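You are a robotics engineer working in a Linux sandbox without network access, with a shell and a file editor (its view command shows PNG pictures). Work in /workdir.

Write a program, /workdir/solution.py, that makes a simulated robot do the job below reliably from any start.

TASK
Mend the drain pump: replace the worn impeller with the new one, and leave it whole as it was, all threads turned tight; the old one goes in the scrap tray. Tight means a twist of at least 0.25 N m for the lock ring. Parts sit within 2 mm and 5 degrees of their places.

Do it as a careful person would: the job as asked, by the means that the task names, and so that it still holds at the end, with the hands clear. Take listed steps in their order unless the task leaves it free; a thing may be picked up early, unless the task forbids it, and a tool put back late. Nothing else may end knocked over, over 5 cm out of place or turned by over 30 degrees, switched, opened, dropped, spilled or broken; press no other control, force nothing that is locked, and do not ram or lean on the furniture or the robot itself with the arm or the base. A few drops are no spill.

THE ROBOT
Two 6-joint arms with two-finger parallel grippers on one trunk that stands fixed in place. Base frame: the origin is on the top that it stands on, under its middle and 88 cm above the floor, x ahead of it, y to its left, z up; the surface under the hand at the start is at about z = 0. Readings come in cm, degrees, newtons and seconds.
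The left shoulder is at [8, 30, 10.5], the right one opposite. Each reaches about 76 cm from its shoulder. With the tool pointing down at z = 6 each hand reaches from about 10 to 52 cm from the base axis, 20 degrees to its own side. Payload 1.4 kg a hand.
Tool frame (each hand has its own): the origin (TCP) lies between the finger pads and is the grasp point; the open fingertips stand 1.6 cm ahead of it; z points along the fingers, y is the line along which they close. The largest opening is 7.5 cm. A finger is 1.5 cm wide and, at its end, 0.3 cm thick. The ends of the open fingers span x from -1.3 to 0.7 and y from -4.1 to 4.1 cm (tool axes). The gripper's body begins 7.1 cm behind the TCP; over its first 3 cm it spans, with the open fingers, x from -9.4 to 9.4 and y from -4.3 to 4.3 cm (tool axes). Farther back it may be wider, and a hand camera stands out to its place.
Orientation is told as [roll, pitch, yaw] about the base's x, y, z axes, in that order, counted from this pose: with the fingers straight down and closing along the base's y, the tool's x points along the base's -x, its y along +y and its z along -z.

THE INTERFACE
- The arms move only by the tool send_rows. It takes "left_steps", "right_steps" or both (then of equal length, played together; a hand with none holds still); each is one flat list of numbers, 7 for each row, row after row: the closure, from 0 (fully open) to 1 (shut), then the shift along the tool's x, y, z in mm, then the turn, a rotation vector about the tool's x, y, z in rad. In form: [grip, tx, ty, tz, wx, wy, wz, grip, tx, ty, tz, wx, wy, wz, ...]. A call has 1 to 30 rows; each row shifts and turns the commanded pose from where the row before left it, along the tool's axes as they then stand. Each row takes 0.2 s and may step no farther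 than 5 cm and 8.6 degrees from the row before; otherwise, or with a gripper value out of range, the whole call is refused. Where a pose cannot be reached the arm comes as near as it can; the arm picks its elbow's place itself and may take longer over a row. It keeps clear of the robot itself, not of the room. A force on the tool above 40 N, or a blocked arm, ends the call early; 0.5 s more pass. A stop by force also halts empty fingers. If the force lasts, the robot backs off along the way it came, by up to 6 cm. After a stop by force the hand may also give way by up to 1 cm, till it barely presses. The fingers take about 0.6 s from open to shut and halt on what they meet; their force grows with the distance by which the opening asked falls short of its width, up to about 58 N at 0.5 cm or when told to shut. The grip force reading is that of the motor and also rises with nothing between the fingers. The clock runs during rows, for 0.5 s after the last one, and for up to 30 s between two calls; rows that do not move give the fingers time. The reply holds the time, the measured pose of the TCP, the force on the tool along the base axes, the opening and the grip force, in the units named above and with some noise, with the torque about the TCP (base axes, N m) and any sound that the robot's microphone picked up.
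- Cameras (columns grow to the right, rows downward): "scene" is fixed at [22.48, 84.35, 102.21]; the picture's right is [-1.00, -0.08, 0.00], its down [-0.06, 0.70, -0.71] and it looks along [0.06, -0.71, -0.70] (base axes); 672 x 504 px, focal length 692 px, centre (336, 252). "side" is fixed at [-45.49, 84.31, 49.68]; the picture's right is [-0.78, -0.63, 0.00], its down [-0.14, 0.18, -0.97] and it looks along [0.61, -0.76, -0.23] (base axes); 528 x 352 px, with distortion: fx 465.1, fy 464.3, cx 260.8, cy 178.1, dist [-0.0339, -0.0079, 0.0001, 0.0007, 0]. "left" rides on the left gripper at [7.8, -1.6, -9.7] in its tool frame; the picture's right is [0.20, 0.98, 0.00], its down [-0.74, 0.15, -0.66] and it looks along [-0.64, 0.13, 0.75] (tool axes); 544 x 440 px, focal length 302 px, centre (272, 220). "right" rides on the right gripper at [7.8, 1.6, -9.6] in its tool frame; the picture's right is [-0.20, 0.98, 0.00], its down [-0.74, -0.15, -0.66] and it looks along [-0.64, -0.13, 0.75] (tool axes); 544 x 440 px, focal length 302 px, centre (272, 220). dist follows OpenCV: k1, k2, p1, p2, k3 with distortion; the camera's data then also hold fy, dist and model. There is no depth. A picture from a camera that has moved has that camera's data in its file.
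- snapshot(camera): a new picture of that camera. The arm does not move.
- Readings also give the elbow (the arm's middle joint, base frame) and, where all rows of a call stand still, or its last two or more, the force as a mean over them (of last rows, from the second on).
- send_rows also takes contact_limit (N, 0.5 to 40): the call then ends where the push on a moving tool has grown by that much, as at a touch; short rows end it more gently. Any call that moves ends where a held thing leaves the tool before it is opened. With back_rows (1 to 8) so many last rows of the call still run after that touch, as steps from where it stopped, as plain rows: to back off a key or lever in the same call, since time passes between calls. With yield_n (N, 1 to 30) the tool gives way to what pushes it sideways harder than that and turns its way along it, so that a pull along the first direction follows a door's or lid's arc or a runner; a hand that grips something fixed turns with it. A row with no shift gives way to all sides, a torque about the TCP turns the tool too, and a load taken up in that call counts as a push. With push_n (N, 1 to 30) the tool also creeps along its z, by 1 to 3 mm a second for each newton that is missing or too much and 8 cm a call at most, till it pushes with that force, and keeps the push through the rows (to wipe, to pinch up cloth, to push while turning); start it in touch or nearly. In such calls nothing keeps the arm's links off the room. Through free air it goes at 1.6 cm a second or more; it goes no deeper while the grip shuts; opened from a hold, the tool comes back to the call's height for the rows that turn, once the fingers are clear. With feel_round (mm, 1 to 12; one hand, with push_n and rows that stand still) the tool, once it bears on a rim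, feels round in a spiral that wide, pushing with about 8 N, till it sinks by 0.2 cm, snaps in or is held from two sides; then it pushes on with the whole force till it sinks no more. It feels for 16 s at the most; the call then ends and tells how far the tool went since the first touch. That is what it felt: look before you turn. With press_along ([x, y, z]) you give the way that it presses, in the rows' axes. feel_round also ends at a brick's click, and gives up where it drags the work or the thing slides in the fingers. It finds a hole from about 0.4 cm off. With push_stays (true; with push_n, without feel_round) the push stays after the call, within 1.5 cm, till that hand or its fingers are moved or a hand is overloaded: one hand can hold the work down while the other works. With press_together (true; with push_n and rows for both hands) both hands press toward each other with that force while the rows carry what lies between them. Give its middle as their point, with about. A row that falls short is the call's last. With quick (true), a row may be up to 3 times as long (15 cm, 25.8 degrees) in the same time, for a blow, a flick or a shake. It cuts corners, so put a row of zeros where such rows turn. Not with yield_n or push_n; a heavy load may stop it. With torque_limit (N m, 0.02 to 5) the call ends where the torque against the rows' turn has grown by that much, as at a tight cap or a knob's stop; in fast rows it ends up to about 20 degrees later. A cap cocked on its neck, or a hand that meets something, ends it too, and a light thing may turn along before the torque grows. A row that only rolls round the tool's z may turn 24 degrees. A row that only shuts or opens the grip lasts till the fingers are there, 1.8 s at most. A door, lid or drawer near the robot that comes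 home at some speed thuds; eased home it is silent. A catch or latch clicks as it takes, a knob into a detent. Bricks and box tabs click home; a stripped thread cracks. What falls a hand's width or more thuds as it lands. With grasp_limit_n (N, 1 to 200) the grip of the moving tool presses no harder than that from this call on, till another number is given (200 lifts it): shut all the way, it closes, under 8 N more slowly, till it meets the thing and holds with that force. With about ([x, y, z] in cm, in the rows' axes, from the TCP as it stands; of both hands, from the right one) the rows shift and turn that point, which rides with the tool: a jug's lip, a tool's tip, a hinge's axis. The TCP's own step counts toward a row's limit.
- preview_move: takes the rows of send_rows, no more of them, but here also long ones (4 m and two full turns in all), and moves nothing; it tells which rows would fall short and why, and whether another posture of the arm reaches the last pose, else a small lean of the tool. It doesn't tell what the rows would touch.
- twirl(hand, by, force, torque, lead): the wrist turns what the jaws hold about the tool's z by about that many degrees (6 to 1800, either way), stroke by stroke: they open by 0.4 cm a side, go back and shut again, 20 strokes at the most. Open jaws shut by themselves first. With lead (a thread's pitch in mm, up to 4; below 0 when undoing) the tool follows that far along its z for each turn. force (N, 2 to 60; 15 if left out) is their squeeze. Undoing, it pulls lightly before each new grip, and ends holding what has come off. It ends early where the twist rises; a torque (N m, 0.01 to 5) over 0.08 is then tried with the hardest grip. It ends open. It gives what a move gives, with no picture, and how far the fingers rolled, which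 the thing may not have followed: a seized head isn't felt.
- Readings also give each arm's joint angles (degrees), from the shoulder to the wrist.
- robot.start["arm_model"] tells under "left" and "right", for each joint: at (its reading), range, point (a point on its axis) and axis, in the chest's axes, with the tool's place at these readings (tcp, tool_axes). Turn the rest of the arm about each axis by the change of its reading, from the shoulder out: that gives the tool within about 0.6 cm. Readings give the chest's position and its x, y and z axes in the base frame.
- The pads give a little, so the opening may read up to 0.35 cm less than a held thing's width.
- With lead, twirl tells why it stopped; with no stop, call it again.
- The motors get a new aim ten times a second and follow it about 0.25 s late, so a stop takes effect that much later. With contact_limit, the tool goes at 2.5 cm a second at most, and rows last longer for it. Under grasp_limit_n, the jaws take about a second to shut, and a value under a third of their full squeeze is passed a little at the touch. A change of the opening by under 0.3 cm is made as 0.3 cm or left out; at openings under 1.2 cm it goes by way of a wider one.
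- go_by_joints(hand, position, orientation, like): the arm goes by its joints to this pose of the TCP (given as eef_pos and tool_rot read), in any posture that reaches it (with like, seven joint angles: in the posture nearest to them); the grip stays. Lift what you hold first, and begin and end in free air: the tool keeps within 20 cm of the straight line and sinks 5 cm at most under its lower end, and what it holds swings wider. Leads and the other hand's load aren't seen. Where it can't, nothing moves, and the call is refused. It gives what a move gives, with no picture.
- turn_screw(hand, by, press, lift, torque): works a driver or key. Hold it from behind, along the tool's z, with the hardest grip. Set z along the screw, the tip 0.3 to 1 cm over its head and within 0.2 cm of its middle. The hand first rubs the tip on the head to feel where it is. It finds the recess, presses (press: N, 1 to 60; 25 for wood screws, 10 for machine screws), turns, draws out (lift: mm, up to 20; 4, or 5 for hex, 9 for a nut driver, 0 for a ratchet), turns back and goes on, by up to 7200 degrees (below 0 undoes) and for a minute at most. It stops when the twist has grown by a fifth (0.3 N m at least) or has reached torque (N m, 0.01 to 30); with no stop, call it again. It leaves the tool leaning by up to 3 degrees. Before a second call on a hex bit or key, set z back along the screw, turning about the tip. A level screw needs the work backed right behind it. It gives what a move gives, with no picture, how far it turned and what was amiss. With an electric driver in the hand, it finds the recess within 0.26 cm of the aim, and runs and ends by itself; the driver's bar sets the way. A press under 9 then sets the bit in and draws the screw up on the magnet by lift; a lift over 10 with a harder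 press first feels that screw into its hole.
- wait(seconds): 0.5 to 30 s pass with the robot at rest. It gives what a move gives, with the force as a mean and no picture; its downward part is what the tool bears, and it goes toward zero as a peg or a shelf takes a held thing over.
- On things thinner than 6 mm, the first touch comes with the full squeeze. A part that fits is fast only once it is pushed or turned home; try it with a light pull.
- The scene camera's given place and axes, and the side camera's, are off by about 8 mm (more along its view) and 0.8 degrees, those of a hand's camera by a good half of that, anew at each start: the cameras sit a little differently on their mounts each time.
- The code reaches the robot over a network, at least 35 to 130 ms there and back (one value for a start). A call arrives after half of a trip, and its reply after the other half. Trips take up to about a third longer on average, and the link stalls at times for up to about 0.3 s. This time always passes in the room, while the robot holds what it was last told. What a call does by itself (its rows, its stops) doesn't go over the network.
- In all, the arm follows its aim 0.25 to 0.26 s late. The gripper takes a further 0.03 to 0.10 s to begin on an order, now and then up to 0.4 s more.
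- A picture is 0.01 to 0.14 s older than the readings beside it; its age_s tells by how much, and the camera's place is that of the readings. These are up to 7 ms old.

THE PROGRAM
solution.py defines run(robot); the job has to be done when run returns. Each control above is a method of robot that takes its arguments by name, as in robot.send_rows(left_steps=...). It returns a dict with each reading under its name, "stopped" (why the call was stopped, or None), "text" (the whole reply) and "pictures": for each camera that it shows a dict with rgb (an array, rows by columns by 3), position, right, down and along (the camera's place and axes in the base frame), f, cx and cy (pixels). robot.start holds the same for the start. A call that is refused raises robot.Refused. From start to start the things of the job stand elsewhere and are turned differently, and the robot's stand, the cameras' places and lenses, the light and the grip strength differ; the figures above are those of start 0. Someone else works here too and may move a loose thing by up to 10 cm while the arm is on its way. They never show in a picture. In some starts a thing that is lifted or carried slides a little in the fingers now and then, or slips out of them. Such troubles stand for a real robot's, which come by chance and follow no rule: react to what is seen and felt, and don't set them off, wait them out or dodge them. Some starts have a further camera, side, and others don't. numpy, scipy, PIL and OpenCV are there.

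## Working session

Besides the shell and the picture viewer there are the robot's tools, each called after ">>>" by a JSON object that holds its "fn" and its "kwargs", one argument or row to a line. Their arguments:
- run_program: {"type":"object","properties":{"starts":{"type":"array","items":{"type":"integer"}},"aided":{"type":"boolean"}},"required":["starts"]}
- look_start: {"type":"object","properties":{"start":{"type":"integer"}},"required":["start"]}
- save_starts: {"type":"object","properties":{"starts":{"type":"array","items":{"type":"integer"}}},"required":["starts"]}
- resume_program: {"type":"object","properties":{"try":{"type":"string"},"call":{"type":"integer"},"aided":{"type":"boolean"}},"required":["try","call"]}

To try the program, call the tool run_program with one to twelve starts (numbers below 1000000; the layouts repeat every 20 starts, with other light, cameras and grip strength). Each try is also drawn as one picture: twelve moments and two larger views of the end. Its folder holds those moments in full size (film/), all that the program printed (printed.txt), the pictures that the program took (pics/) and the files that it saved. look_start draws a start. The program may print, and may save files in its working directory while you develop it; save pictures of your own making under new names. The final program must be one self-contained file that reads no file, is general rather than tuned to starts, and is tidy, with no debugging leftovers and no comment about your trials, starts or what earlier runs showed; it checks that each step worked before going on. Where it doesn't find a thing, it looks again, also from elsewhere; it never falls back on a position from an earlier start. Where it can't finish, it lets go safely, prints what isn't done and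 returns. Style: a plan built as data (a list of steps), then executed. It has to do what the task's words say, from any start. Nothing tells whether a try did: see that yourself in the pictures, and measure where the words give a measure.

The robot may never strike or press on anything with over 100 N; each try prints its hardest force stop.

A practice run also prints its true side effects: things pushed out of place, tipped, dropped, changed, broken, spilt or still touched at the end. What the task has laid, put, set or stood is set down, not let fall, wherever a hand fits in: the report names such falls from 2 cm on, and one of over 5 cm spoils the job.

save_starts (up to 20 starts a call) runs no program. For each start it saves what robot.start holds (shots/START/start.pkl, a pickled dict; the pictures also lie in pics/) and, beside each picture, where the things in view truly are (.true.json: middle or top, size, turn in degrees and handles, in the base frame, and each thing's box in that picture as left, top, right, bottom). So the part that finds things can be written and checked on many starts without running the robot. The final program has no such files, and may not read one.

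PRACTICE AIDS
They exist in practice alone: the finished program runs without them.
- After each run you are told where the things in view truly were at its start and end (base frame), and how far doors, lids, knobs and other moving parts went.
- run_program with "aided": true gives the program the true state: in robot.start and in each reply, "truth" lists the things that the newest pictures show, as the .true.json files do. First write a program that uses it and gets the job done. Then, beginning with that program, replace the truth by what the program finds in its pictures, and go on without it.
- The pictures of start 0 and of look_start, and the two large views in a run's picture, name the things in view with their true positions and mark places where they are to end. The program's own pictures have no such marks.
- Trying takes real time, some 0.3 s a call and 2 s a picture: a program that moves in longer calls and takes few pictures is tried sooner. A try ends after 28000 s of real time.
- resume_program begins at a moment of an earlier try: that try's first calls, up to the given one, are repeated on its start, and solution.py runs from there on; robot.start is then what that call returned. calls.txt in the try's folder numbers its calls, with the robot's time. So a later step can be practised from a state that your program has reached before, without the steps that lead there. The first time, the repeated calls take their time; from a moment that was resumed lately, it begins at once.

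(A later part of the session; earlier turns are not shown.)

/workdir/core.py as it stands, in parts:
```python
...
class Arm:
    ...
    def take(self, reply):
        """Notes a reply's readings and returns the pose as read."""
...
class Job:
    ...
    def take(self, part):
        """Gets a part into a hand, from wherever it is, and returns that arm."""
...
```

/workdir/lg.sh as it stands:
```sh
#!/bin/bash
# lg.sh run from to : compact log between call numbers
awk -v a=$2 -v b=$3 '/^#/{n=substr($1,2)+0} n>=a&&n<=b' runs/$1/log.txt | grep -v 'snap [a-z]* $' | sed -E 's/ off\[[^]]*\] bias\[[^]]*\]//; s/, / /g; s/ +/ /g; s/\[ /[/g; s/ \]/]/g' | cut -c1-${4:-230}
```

View /workdir/runs/037_start27067/film.png

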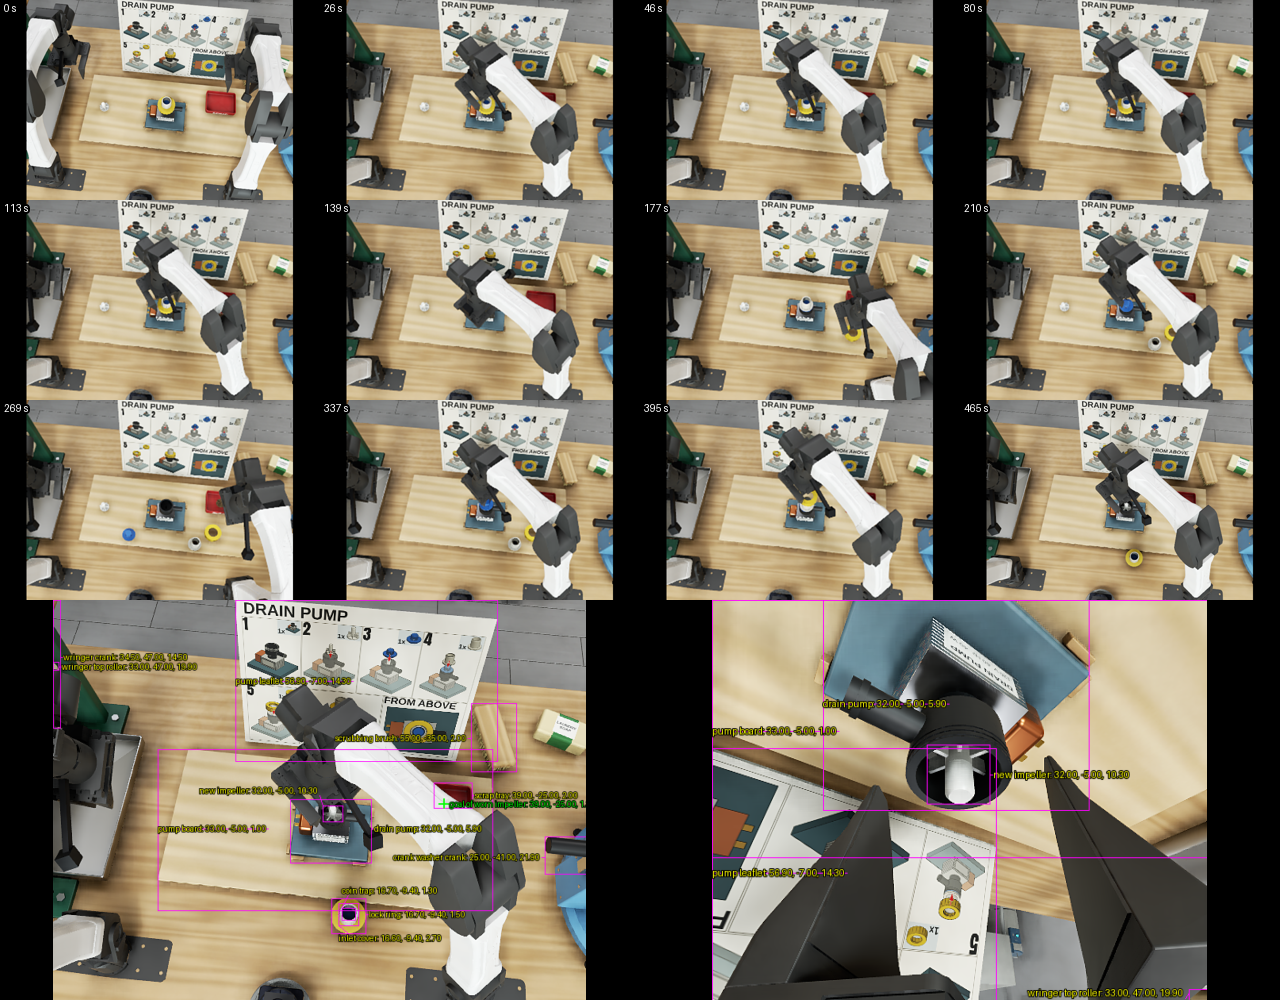

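```bash
cd /workdir && ./lg.sh 037_start27067 283 310 400 | grep -v -E 'File|\^|snap (left|right)$' | cut -c1-260
```

```text
#283 t395 r lower_onto_pump/travel/go n18 p[31.61 -5.01 19.17] F[-3.0 -3.3 -2.9] T[0.02 -0.06 -0.03] g5.74/29.1 R[32.1 -5.3 17.7]y-55t1 
 sight_pump sup146 sh0.76 tcp[0.16 -0.16 18.9]
 sight_load sup90 sh0.75 grasp[0.3 0.01 2.38] pitch-10.8 at[0.25 -0.06 16.5] ax[0.6 0.]
#285 t396 r lower_onto_pump/bring/go n4 p[31.49 -4.93 18.47] F[4.0 2.7 1.7] T[-0.01 0.07 0.01] g5.74/30.2 R[32.0 -5.2 16.8]y-55t1 
 sight_pump sup147 sh0.76 tcp[-0.01 -0.07 18.24]
 sight_load sup88 sh0.74 grasp[0.32 0.01 2.37] pitch-10.8 at[0.05 -0.01 15.86] ax[1. 0.4]
#287 t398 r lower_onto_pump/bring/go n4 p[31.52 -4.96 18.04] F[3.5 2.6 1.8] T[0.0 0.05 -0.05] g5.74/29.5 R[32.0 -5.3 16.4]y-54t0 
 sight_pump sup147 sh0.75 tcp[-0.01 -0.1 17.83]
 sight_load sup88 sh0.74 grasp[0.32 0.01 2.37] pitch-10.9 at[0.08 -0.03 15.45] ax[0.5 0.4]
#289 t399 r lower_onto_pump/bring/go n4 p[31.54 -4.92 17.83] F[3.7 3.1 2.3] T[0.01 0.06 0.03] g5.74/29.4 R[32.0 -5.2 16.2]y-54t1 
 sight_pump sup138 sh0.70 tcp[0.01 -0.08 17.64]
 sight_load sup90 sh0.75 grasp[0.32 0.01 2.37] pitch-11.0 at[0.11 -0. 15.25] ax[0.4 0.]
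#291 t401 r lower_onto_pump/bring/go n4 p[31.55 -4.97 17.75] F[3.8 2.5 2.7] T[-0.01 0.05 0.01] g5.74/29.5 R[32.1 -5.3 16.1]y-55t1 
#292 snap right R[32.0 -5.3 16.1]y-55t1
 sight_pump sup152 sh0.78 tcp[0.02 -0.15 17.5]
 sight_load sup92 sh0.77 grasp[0.32 0. 2.36] pitch-11.0 at[0.14 -0.08 15.12] ax[-0.2 0.1]
#293 t402 r lower_onto_pump/bring/go n4 p[31.5 -4.93 17.73] F[1.9 1.8 2.1] T[-0.02 -0.02 -0.02] g5.74/29.5 
 sight_pump sup141 sh0.72 tcp[0.01 -0.15 17.49]
 sight_load sup91 sh0.76 grasp[0.32 0. 2.36] pitch-11.0 at[0.14 -0.08 15.11] ax[-0.1 0.1]
#295 t404 r lower_onto_pump/bring/go n4 p[31.46 -4.92 17.6] F[3.4 1.8 1.4] T[-0.03 0.03 0.01] g5.74/29.9 R[32.0 -5.3 16.0]y-55t1 
 sight_pump sup151 sh0.77 tcp[-0.04 -0.13 17.39]
 sight_load sup93 sh0.77 grasp[0.33 0. 2.35] pitch-11.2 at[0.07 -0.07 15.02] ax[0.2 0.3]
#297 t405 r lower_onto_pump/bring/go n4 p[31.47 -4.87 17.5] F[3.5 4.1 3.0] T[-0.07 0.03 -0.02] g5.74/29.7 R[32.0 -5.2 15.9]y-55t1 
 sight_pump sup150 sh0.76 tcp[-0.04 -0.09 17.28]
 sight_load sup95 sh0.80 grasp[0.34 -0. 2.34] pitch-11.3 at[0.07 -0.04 14.92] ax[0.3 0.2]
#299 t410 r lower_onto_pump/bring/go n22 p[31.47 -4.81 13.43] F[1.4 2.9 3.1] T[-0.04 0.05 -0.05] g5.74/29.4 R[32.0 -5.2 11.8]y-54t2 
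 sight_pump sup160 sh0.80 tcp[-0.33 -0.32 13.27]
#301 t411 r lower_onto_pump/let_go/relax n1 p[31.57 -4.9 13.38] F[0.9 0.6 -0.3] T[0.0 0.03 -0.02] g5.74/29.0 
#302 t412 r grip n3 p[31.56 -4.9 13.39] F[0.4 0.5 -0.1] T[0.02 0.01 -0.02] g7.5/0.1 T[16.7 -9.4 1.3]y-176t0 C[16.6 -9.4 2.7]y-99t0 R[16.7 -9.4 1.5]y-119t9 heard: thud
#303 t414 r lower_onto_pump/let_go/go n7 p[31.7 -4.87 19.71] F[-2.8 -3.4 -2.7] T[0.03 0.01 0.01] g7.5/0.0 
 sight_pump sup24 sh0.19 tcp[-0.05 -0.21 19.6]
 sight_seated None sup0 sh0.00
!! the lock ring does not sit right
#305 t416 r lift_off/travel/go n6 p[31.74 -4.75 18.9] F[-2.4 -2.1 -2.4] T[-0.02 -0.02 0.06] g7.5/0.1 
 sight_pump sup44 sh0.19 tcp[0.04 -0.1 18.77]
#307 t419 r lift_off/close_on/go n7 p[31.56 -4.64 14.65] F[3.2 3.9 2.0] T[-0.06 0.07 0.06] g7.5/0.1 
 sight_pump sup56 sh0.20 tcp[-0.15 -0.14 14.46]
#309 t420 r lift_off/close_on/go n4 p[31.69 -4.65 13.5] F[3.0 2.4 2.0] T[-0.05 0.04 0.01] g7.5/0.1 
 sight_pump sup43 sh0.16 tcp[-0. -0.09 13.24]
```

```bash
cd /workdir && ls runs/037_start27067/*.pkl | xargs -n1 basename | tr '\n' ' '; grep -E '^#(26[0-9]|27[0-9]) ' runs/037_start27067/log.txt | grep -o 'C\[[^]]*\]y[-0-9]*t[0-9]*' | tail -2; sed -n 298,304p runs/037_start27067/calls.txt
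cat > s_open.py <<'EOF'
import numpy as np
a=job.right
a.take(px.start);a.command=a.take(px.start);a.held=None;a.squeeze=30
for k in range(8):
    r=px.send_rows(right_steps=[0.0,0,0,0,0,0,0]) if k==0 else px.snapshot(camera='scene')
    log(k,r['time_s'],[(t['name'],t['centre'],t['yaw'],t['tilt']) for t in r.get('truth',[]) if t['name'] in SHORT and SHORT[t['name']] in 'RCT'],[l for l in r['text'].split('\n') if not l.startswith(STD)])
EOF
echo '{"ckpt":"037_start27067/'$(cd runs/037_start27067; ls ck12*)'","call":301,"script":"s_open.py"}' > devcfg.json; cat devcfg.json
```

```text
ck00_0.pkl ck01_3.pkl ck02_5.pkl ck03_9.pkl ck04_11.pkl ck05_76.pkl ck06_101.pkl ck07_122.pkl ck08_147.pkl ck09_169.pkl ck10_208.pkl ck11_240.pkl ck12_267.pkl joints.pkl C[32.2, -5.1, 14.9]y-90t0
C[32.0, -5.2, 13.0]y-90t0
298 405.3 s snapshot
299 410.3 s send_rows
300 410.4 s snapshot
301 411.2 s send_rows
302 412.5 s send_rows
303 414.5 s send_rows
304 414.6 s snapshot
{"ckpt":"037_start27067/ck12_267.pkl","call":301,"script":"s_open.py"}
```

>>> {"fn": "resume_program", "kwargs": {
  "try": "037_start27067",
  "call": 301,
  "aided": true
}}

```text
start 27067: the program ran to its end; ended at 412 s after 2 calls; force stops 0; side effects: none; picture: runs/038_start27067/film.png
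truly, at the start (base frame, cm): coin trap middle [32.0, -5.0, 11.6], turned -90.0 degrees; inlet cover middle [32.0, -5.0, 13.0], turned -90.0 degrees; new impeller middle [33.0, 18.1, 2.7], turned 30.0 degrees; lock ring middle [32.0, -5.0, 11.0], turned -90.0 degrees; scrap top [39.0, -25.0, 1.3], turned -90.0 degrees; scrap tray middle [39.0, -25.0, 2.0], turned -90.0 degrees; wringer crank middle [34.5, 47.0, 14.5], turned to 0.0 degrees (shut 0.0, open 360.0); scrubbing brush middle [55.0, -35.0, 2.0], turned -165.0 degrees; wringer top roller middle [33.0, 47.0, 19.9], turned to -0.0 degrees (shut 0.0, open 360.0); crank washer crank middle [25.0, -41.0, 21.9], turned to -0.0 degrees (shut 0.0, open 360.0); drain pump middle [32.0, -5.0, 5.9], turned -90.0 degrees; pump leaflet middle [56.9, -7.0, 14.3], turned -90.0 degrees; pump board middle [33.0, -5.0, 1.0], turned -90.0 degrees; soap bar middle [58.0, -49.0, 1.7], turned -110.0 degrees; crank washer middle [25.0, -62.2, 12.0], turned 90.0 degrees
truly, at the end (base frame, cm): coin trap middle [16.7, -9.4, 1.3], turned -176.0 degrees; inlet cover middle [16.6, -9.4, 2.7], turned -99.0 degrees; new impeller middle [32.0, -5.0, 10.3], turned -29.0 degrees; lock ring middle [16.7, -9.4, 1.5], turned -119.0 degrees; scrap top [39.0, -25.0, 1.3], turned -90.0 degrees; drain pump middle [32.0, -5.0, 5.9], turned -90.0 degrees; pump board middle [33.0, -5.0, 1.0], turned -90.0 degrees; wringer top roller middle [33.0, 47.0, 19.9], turned to -0.0 degrees (shut 0.0, open 360.0); wringer crank middle [34.5, 47.0, 14.5], turned to 0.0 degrees (shut 0.0, open 360.0); scrap tray middle [39.0, -25.0, 2.0], turned -90.0 degrees; pump leaflet middle [56.9, -7.0, 14.3], turned -90.0 degrees; crank washer crank middle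 [25.0, -41.0, 21.9], turned to -0.0 degrees (shut 0.0, open 360.0); scrubbing brush middle [55.0, -35.0, 2.0], turned -165.0 degrees
truly, parts that move: wringer crank turns from 0 (shut) to 360 (open) degrees: 0 at the start, 0 to 0 on the way, 0 at the end; wringer top roller turns from 0 (shut) to 360 (open) degrees: -0 at the start, -0 to -0 on the way, -0 at the end; crank washer crank turns from 0 (shut) to 360 (open) degrees: -0 at the start, -0 to -0 on the way, -0 at the end
FAILED 303 KeyError('time_s')
```

View /workdir/runs/038_start27067/film.png

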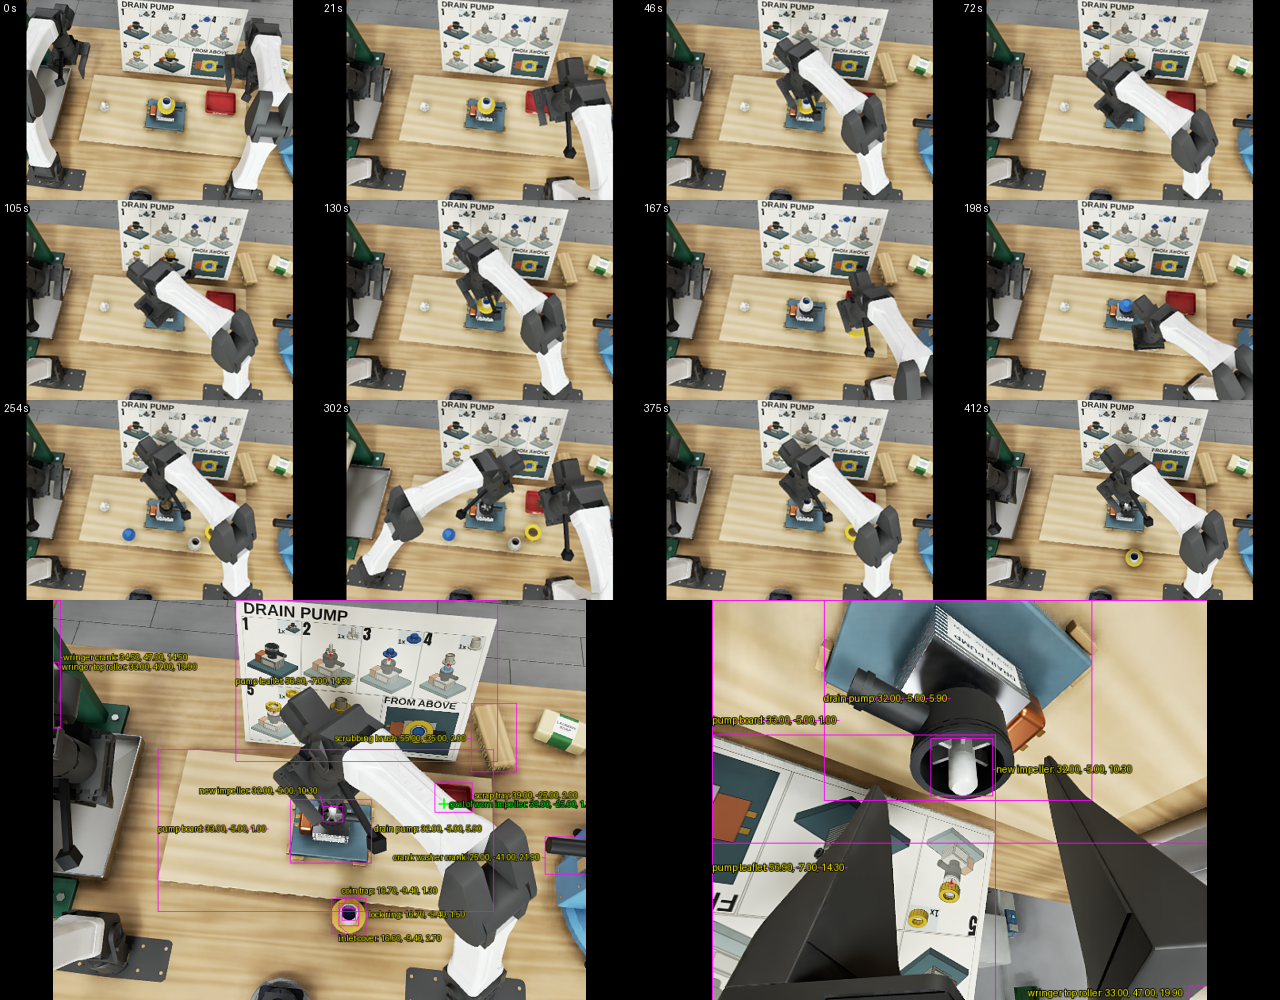

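```bash
cd /workdir && ls runs/038_start27067/ runs/038_start27067/film; cat runs/038_start27067/log.txt | cut -c1-400 | head -4
```

```text
runs/038_start27067/:
calls.txt
film
film.png
fits
log.txt
pics
printed.txt
solution.py

runs/038_start27067/film:
00_0s.png
01_21s.png
02_46s.png
03_72s.png
04_105s.png
05_130s.png
06_167s.png
07_198s.png
08_254s.png
09_302s.png
10_375s.png
11_412s.png
#302 t412 r  n1 p[31.53, -4.88, 13.43] F[0.4, 0.8, -1.3] T[0.02, -0.01, 0.02] g7.5/0.1 T[16.7, -9.4, 1.3]y-176t0 C[16.6, -9.4, 2.7]y-99t0 N[32.0, -5.0, 10.3]y-29t0 R[16.7, -9.4, 1.5]y-119t9 P[32.0, -5.0, 5.9]y-90t0 S[39.0, -25.0, 2.0]y-90t0 heard: thud
0 412.1 [('coin trap', [16.7, -9.4, 1.3], -176.0, 0), ('inlet cover', [16.6, -9.4, 2.7], -99.0, 0), ('lock ring', [16.7, -9.4, 1.5], -119.0, 9)] ['heard: thud']
#303 snap scene 
Traceback (most recent call last):
```

```bash
cd /workdir && cat > s_open.py <<'EOF'
def show(k,r): log(k,r.get('time_s'),[(t['name'],t['centre'],t['yaw'],t['tilt']) for t in r.get('truth',[]) if t['name'] in SHORT and SHORT[t['name']] in 'RCT'],[l for l in r['text'].split('\n') if not l.startswith(STD)])
show('start',px.start)
show('hold',px.send_rows(right_steps=[1.0,0,0,0,0,0,0]*8))
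px.snapshot(camera='right')
for gap in (5.6,5.9,6.2,6.6,7.0,7.5):
    show(gap,px.send_rows(right_steps=[1-gap/7.5,0,0,0,0,0,0]))
    px.snapshot(camera='right')
EOF
```

```text
(no output)
```

>>> {"fn": "resume_program", "kwargs": {
  "try": "037_start27067",
  "call": 301,
  "aided": true
}}

```text
start 27067: the program ran to its end; ended at 420 s after 14 calls; force stops 0; side effects: none; picture: runs/039_start27067/film.png
truly, at the start (base frame, cm): coin trap middle [32.0, -5.0, 11.6], turned -90.0 degrees; inlet cover middle [32.0, -5.0, 13.0], turned -90.0 degrees; new impeller middle [33.0, 18.1, 2.7], turned 30.0 degrees; lock ring middle [32.0, -5.0, 11.0], turned -90.0 degrees; scrap top [39.0, -25.0, 1.3], turned -90.0 degrees; scrap tray middle [39.0, -25.0, 2.0], turned -90.0 degrees; wringer crank middle [34.5, 47.0, 14.5], turned to 0.0 degrees (shut 0.0, open 360.0); scrubbing brush middle [55.0, -35.0, 2.0], turned -165.0 degrees; wringer top roller middle [33.0, 47.0, 19.9], turned to -0.0 degrees (shut 0.0, open 360.0); crank washer crank middle [25.0, -41.0, 21.9], turned to -0.0 degrees (shut 0.0, open 360.0); drain pump middle [32.0, -5.0, 5.9], turned -90.0 degrees; pump leaflet middle [56.9, -7.0, 14.3], turned -90.0 degrees; pump board middle [33.0, -5.0, 1.0], turned -90.0 degrees; soap bar middle [58.0, -49.0, 1.7], turned -110.0 degrees; crank washer middle [25.0, -62.2, 12.0], turned 90.0 degrees
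truly, at the end (base frame, cm): inlet cover middle [32.1, -5.0, 13.0], turned -90.0 degrees; lock ring middle [32.0, -5.0, 11.6], turned -56.0 degrees; worn impeller middle [39.2, -25.2, 3.1], turned -125.0 degrees; scrap top [39.0, -25.0, 1.3], turned -90.0 degrees; drain pump middle [32.0, -5.0, 5.9], turned -90.0 degrees; pump board middle [33.0, -5.0, 1.0], turned -90.0 degrees; wringer top roller middle [33.0, 47.0, 19.9], turned to -0.0 degrees (shut 0.0, open 360.0); wringer crank middle [34.5, 47.0, 14.5], turned to 0.0 degrees (shut 0.0, open 360.0); scrap tray middle [39.0, -25.0, 2.0], turned -90.0 degrees; pump leaflet middle [56.9, -7.0, 14.3], turned -90.0 degrees; crank washer crank middle [25.0, -41.0, 21.9], turned to -0.0 degrees (shut 0.0, open 360.0); scrubbing brush middle [55.0, -35.0, 2.0], turned -165.0 degrees
truly, parts that move: wringer crank turns from 0 (shut) to 360 (open) degrees: 0 at the start, 0 to 0 on the way, 0 at the end; wringer top roller turns from 0 (shut) to 360 (open) degrees: -0 at the start, -0 to -0 on the way, -0 at the end; crank washer crank turns from 0 (shut) to 360 (open) degrees: -0 at the start, -0 to -0 on the way, -0 at the end
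done 315 19s
```

```bash
cd /workdir && grep -E '^#|^start' runs/039_start27067/log.txt | cut -c1-330; ls runs/039_start27067/pics | head -30
```

```text
start 411.2 [('coin trap', [32.0, -5.1, 11.6], -90.0, 0), ('inlet cover', [32.0, -5.2, 13.0], -90.0, 0), ('lock ring', [32.0, -5.2, 11.8], -54.0, 2)] []
#302 t413 r  n8 p[31.52, -4.87, 13.43] F[0.5, 0.9, -1.3] T[0.02, 0.0, 0.01] g5.74/29.9 T[32.0, -5.1, 11.6]y-90t0 C[32.0, -5.2, 13.0]y-90t0 R[32.0, -5.2, 11.8]y-54t2 W[39.2, -25.2, 3.1]y-125t0 P[32.0, -5.0, 5.9]y-90t0 S[39.0, -25.0, 2.0]y-90t0 
#303 snap right 
#304 t414 r  n1 p[31.52, -4.87, 13.43] F[0.2, 0.6, 0.5] T[0.04, 0.0, -0.01] g5.78/11.4  
#305 snap right 
#306 t416 r  n1 p[31.48, -4.84, 13.42] F[-0.8, 0.7, -0.2] T[0.0, -0.05, 0.0] g5.87/0.7 T[32.0, -4.9, 11.6]y-94t0 C[32.1, -5.0, 13.0]y-90t0 R[32.0, -5.0, 11.6]y-56t0 
#307 snap right 
#308 t417 r  n1 p[31.5, -4.85, 13.42] F[-0.7, -0.1, -0.6] T[0.01, 0.01, 0.02] g6.18/0.2  
#309 snap right 
#310 t418 r  n1 p[31.49, -4.83, 13.43] F[-0.9, 1.3, -0.6] T[-0.02, 0.04, 0.0] g6.58/0.1  
#311 snap right 
#312 t418 r  n1 p[31.5, -4.84, 13.43] F[-0.7, -0.8, -0.8] T[0.02, -0.01, -0.02] g6.98/0.0  
#313 snap right 
#314 t419 r  n1 p[31.48, -4.82, 13.44] F[-0.4, -0.2, -0.4] T[0.03, 0.01, 0.06] g7.47/0.1  
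#315 snap right 
341_right.json
341_right.png
343_right.json
343_right.png
345_right.json
345_right.png
347_right.json
347_right.png
349_right.json
349_right.png
351_right.json
351_right.png
353_right.json
353_right.png
```

```bash
cd /workdir && cat > s_open.py <<'EOF'
import glob
k=len(glob.glob('/workdir/runs/04*_start27067/log.txt'))
seq=[(5.9,7.5),(6.3,7.5),(0,7.5)][(k-1)%3]
log('seq',seq)
for gap in seq: px.send_rows(right_steps=[1-gap/7.5,0,0,0,0,0,0]*3,grasp_limit_n=30)
EOF
```

```text
(no output)
```

>>> {"fn": "resume_program", "kwargs": {
  "try": "037_start27067",
  "call": 301,
  "aided": true
}}

```text
start 27067: the program ran to its end; ended at 414 s after 2 calls; force stops 0; side effects: none; picture: runs/040_start27067/film.png
truly, at the start (base frame, cm): coin trap middle [32.0, -5.0, 11.6], turned -90.0 degrees; inlet cover middle [32.0, -5.0, 13.0], turned -90.0 degrees; new impeller middle [33.0, 18.1, 2.7], turned 30.0 degrees; lock ring middle [32.0, -5.0, 11.0], turned -90.0 degrees; scrap top [39.0, -25.0, 1.3], turned -90.0 degrees; scrap tray middle [39.0, -25.0, 2.0], turned -90.0 degrees; wringer crank middle [34.5, 47.0, 14.5], turned to 0.0 degrees (shut 0.0, open 360.0); scrubbing brush middle [55.0, -35.0, 2.0], turned -165.0 degrees; wringer top roller middle [33.0, 47.0, 19.9], turned to -0.0 degrees (shut 0.0, open 360.0); crank washer crank middle [25.0, -41.0, 21.9], turned to -0.0 degrees (shut 0.0, open 360.0); drain pump middle [32.0, -5.0, 5.9], turned -90.0 degrees; pump leaflet middle [56.9, -7.0, 14.3], turned -90.0 degrees; pump board middle [33.0, -5.0, 1.0], turned -90.0 degrees; soap bar middle [58.0, -49.0, 1.7], turned -110.0 degrees; crank washer middle [25.0, -62.2, 12.0], turned 90.0 degrees
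truly, at the end (base frame, cm): coin trap middle [16.0, -20.0, 1.3], turned 14.0 degrees; inlet cover middle [8.7, -17.7, 1.8], turned 167.0 degrees; new impeller middle [32.0, -5.0, 10.3], turned -29.0 degrees; lock ring middle [13.5, -26.2, 1.0], turned 82.0 degrees; worn impeller middle [39.2, -25.2, 3.1], turned -125.0 degrees; scrap top [39.0, -25.0, 1.3], turned -90.0 degrees; drain pump middle [32.0, -5.0, 5.9], turned -90.0 degrees; pump board middle [33.0, -5.0, 1.0], turned -90.0 degrees; wringer top roller middle [33.0, 47.0, 19.9], turned to -0.0 degrees (shut 0.0, open 360.0); wringer crank middle [34.5, 47.0, 14.5], turned to 0.0 degrees (shut 0.0, open 360.0); scrap tray middle [39.0, -25.0, 2.0], turned -90.0 degrees; pump leaflet middle [56.9, -7.0, 14.3], turned -90.0 degrees; crank washer crank middle [25.0, -41.0, 21.9], turned to -0.0 degrees (shut 0.0, open 360.0); scrubbing brush middle [55.0, -35.0, 2.0], turned -165.0 degrees
truly, parts that move: wringer crank turns from 0 (shut) to 360 (open) degrees: 0 at the start, 0 to 0 on the way, 0 at the end; wringer top roller turns from 0 (shut) to 360 (open) degrees: -0 at the start, -0 to -0 on the way, -0 at the end; crank washer crank turns from 0 (shut) to 360 (open) degrees: -0 at the start, -0 to -0 on the way, -0 at the end
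done 303 5s
```

>>> {"fn": "resume_program", "kwargs": {
  "try": "037_start27067",
  "call": 301,
  "aided": true
}}

```text
start 27067: the program ran to its end; ended at 414 s after 2 calls; force stops 0; side effects: dp ring on the floor; picture: runs/041_start27067/film.png
truly, at the start (base frame, cm): coin trap middle [32.0, -5.0, 11.6], turned -90.0 degrees; inlet cover middle [32.0, -5.0, 13.0], turned -90.0 degrees; new impeller middle [33.0, 18.1, 2.7], turned 30.0 degrees; lock ring middle [32.0, -5.0, 11.0], turned -90.0 degrees; scrap top [39.0, -25.0, 1.3], turned -90.0 degrees; scrap tray middle [39.0, -25.0, 2.0], turned -90.0 degrees; wringer crank middle [34.5, 47.0, 14.5], turned to 0.0 degrees (shut 0.0, open 360.0); scrubbing brush middle [55.0, -35.0, 2.0], turned -165.0 degrees; wringer top roller middle [33.0, 47.0, 19.9], turned to -0.0 degrees (shut 0.0, open 360.0); crank washer crank middle [25.0, -41.0, 21.9], turned to -0.0 degrees (shut 0.0, open 360.0); drain pump middle [32.0, -5.0, 5.9], turned -90.0 degrees; pump leaflet middle [56.9, -7.0, 14.3], turned -90.0 degrees; pump board middle [33.0, -5.0, 1.0], turned -90.0 degrees; soap bar middle [58.0, -49.0, 1.7], turned -110.0 degrees; crank washer middle [25.0, -62.2, 12.0], turned 90.0 degrees
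truly, at the end (base frame, cm): coin trap middle [23.8, -11.9, 2.5], turned -36.0 degrees; inlet cover middle [11.9, -29.4, 1.9], turned 128.0 degrees; new impeller middle [32.0, -5.0, 10.3], turned -29.0 degrees; lock ring middle [2.7, -71.4, 3.0], turned -110.0 degrees; worn impeller middle [39.2, -25.2, 3.1], turned -125.0 degrees; scrap top [39.0, -25.0, 1.3], turned -90.0 degrees; drain pump middle [32.0, -5.0, 5.9], turned -90.0 degrees; pump board middle [33.0, -5.0, 1.0], turned -90.0 degrees; wringer top roller middle [33.0, 47.0, 19.9], turned to -0.0 degrees (shut 0.0, open 360.0); wringer crank middle [34.5, 47.0, 14.5], turned to 0.0 degrees (shut 0.0, open 360.0); scrap tray middle [39.0, -25.0, 2.0], turned -90.0 degrees; pump leaflet middle [56.9, -7.0, 14.3], turned -90.0 degrees; crank washer crank middle [25.0, -41.0, 21.9], turned to -0.0 degrees (shut 0.0, open 360.0); scrubbing brush middle [55.0, -35.0, 2.0], turned -165.0 degrees
truly, parts that move: wringer crank turns from 0 (shut) to 360 (open) degrees: 0 at the start, 0 to 0 on the way, 0 at the end; wringer top roller turns from 0 (shut) to 360 (open) degrees: -0 at the start, -0 to -0 on the way, -0 at the end; crank washer crank turns from 0 (shut) to 360 (open) degrees: -0 at the start, -0 to -0 on the way, -0 at the end
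done 303 4s
```

>>> {"fn": "resume_program", "kwargs": {
  "try": "037_start27067",
  "call": 301,
  "aided": true
}}

```text
start 27067: the program ran to its end; ended at 414 s after 2 calls; force stops 0; side effects: dp cover on the floor; dp ring on the floor; dp trap is still touched; picture: runs/042_start27067/film.png
truly, at the start (base frame, cm): coin trap middle [32.0, -5.0, 11.6], turned -90.0 degrees; inlet cover middle [32.0, -5.0, 13.0], turned -90.0 degrees; new impeller middle [33.0, 18.1, 2.7], turned 30.0 degrees; lock ring middle [32.0, -5.0, 11.0], turned -90.0 degrees; scrap top [39.0, -25.0, 1.3], turned -90.0 degrees; scrap tray middle [39.0, -25.0, 2.0], turned -90.0 degrees; wringer crank middle [34.5, 47.0, 14.5], turned to 0.0 degrees (shut 0.0, open 360.0); scrubbing brush middle [55.0, -35.0, 2.0], turned -165.0 degrees; wringer top roller middle [33.0, 47.0, 19.9], turned to -0.0 degrees (shut 0.0, open 360.0); crank washer crank middle [25.0, -41.0, 21.9], turned to -0.0 degrees (shut 0.0, open 360.0); drain pump middle [32.0, -5.0, 5.9], turned -90.0 degrees; pump leaflet middle [56.9, -7.0, 14.3], turned -90.0 degrees; pump board middle [33.0, -5.0, 1.0], turned -90.0 degrees; soap bar middle [58.0, -49.0, 1.7], turned -110.0 degrees; crank washer middle [25.0, -62.2, 12.0], turned 90.0 degrees
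truly, at the end (base frame, cm): coin trap middle [31.5, -3.1, 12.5], turned -132.0 degrees; new impeller middle [32.0, -5.0, 10.3], turned -29.0 degrees; lock ring middle [-35.2, -29.5, -82.7], turned 88.0 degrees; worn impeller middle [39.2, -25.2, 3.1], turned -125.0 degrees; scrap top [39.0, -25.0, 1.3], turned -90.0 degrees; drain pump middle [32.0, -5.0, 5.9], turned -90.0 degrees; pump board middle [33.0, -5.0, 1.0], turned -90.0 degrees; wringer top roller middle [33.0, 47.0, 19.9], turned to -0.0 degrees (shut 0.0, open 360.0); wringer crank middle [34.5, 47.0, 14.5], turned to 0.0 degrees (shut 0.0, open 360.0); scrap tray middle [39.0, -25.0, 2.0], turned -90.0 degrees; pump leaflet middle [56.9, -7.0, 14.3], turned -90.0 degrees; crank washer crank middle [25.0, -41.0, 21.9], turned to -0.0 degrees (shut 0.0, open 360.0); scrubbing brush middle [55.0, -35.0, 2.0], turned -165.0 degrees
truly, parts that move: wringer crank turns from 0 (shut) to 360 (open) degrees: 0 at the start, 0 to 0 on the way, 0 at the end; wringer top roller turns from 0 (shut) to 360 (open) degrees: -0 at the start, -0 to -0 on the way, -0 at the end; crank washer crank turns from 0 (shut) to 360 (open) degrees: -0 at the start, -0 to -0 on the way, -0 at the end
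done 303 6s
```

```bash
cd /workdir && for r in runs/04*_start27067; do grep -E '^#|^seq' $r/log.txt | sed -E 's/ [WPS]\[[^]]*\]y[-0-9]*t[0-9]*//g' | cut -c1-250; done
```

```text
seq (5.9, 7.5)
#302 t413 r  n3 p[31.53, -4.87, 13.43] F[0.4, 0.8, -1.3] T[0.02, -0.01, 0.02] g5.89/0.1 T[16.2, -19.8, 1.4]y12t173 C[8.7, -17.7, 1.8]y167t0 R[13.5, -26.2, 1.0]y82t180 
#303 t414 r  n3 p[31.53, -4.87, 13.43] F[-0.4, -0.1, 0.2] T[-0.01, 0.01, 0.03] g7.49/0.0 T[16.0, -20.0, 1.3]y14t180 
seq (6.3, 7.5)
#302 t412 r  n3 p[31.52, -4.87, 13.43] F[0.4, 0.8, -1.3] T[0.02, -0.01, 0.02] g6.34/0.1 T[23.8, -11.9, 2.5]y-36t127 C[11.9, -29.4, 1.9]y128t103 R[11.2, -45.0, 3.0]y77t90 
#303 t414 r  n3 p[31.52, -4.87, 13.43] F[-0.4, -0.1, 0.2] T[-0.01, 0.01, 0.03] g7.5/0.0 R[2.9, -71.0, 3.0]y-110t90 
seq (0, 7.5)
#302 t412 r  n3 p[31.52, -4.87, 13.43] F[0.5, 0.9, -1.3] T[0.02, 0.0, 0.01] g5.74/29.9 T[32.0, -5.1, 11.6]y-90t0 C[32.0, -5.2, 13.0]y-90t0 R[32.0, -5.2, 11.8]y-54t2 
#303 t414 r  n3 p[31.51, -4.86, 13.43] F[-0.4, -0.1, 0.2] T[-0.01, 0.02, 0.03] g7.5/0.0 T[31.5, -3.1, 12.5]y-132t158 C[-33.4, -26.7, -81.7]y-162t89 R[-32.6, -29.4, -82.7]y10t92 
```

```bash
cd /workdir; ls; cat devcfg.json; wc core.py
```

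```text
E1.0.pkl
E1.6.pkl
E2.2.pkl
E3.0.pkl
__pycache__
al.pkl
al.py
ba.py
ck.py
core.py
core_v1.py
core_v2.py
core_v3.py
core_v4.py
core_v5.py
core_v6.py
dev.py
devcfg.json
ds.py
ds2.py
e1.py
e2.py
e3.py
e4.py
e5.py
e6.py
e7.py
e8.py
err.py
fing.pkl
fing.py
gains.pkl
gains.py
index.pkl
jerr.py
jt.py
kin.py
lg.sh
lib0.py
mk.sh
mont.py
mot.py
moves.py
o1.txt
o2.txt
ov.py
past.py
pics
pump.pkl
pump.py
runs
s1.py
s_open.py
sf.py
shares.py
shots
slides.py
solution.py
start0
summ.py
t1.py
t10.py
t11.py
t12.py
t13.py
t14.py
t15.py
t16.py
t17.py
t18.py
t19.py
t2.py
t20.py
t21.py
t22.py
t23.py
t3.py
t4.py
t5.py
t6.py
t7.py
t8.py
t9.py
v
vis.py
wb.pkl
wb.py
x1.py
x2.py
x3.py
x4.py
x5.py
x6.py
{"ckpt":"037_start27067/ck12_267.pkl","call":301,"script":"s_open.py"}
 1169  6475 55965 core.py
```

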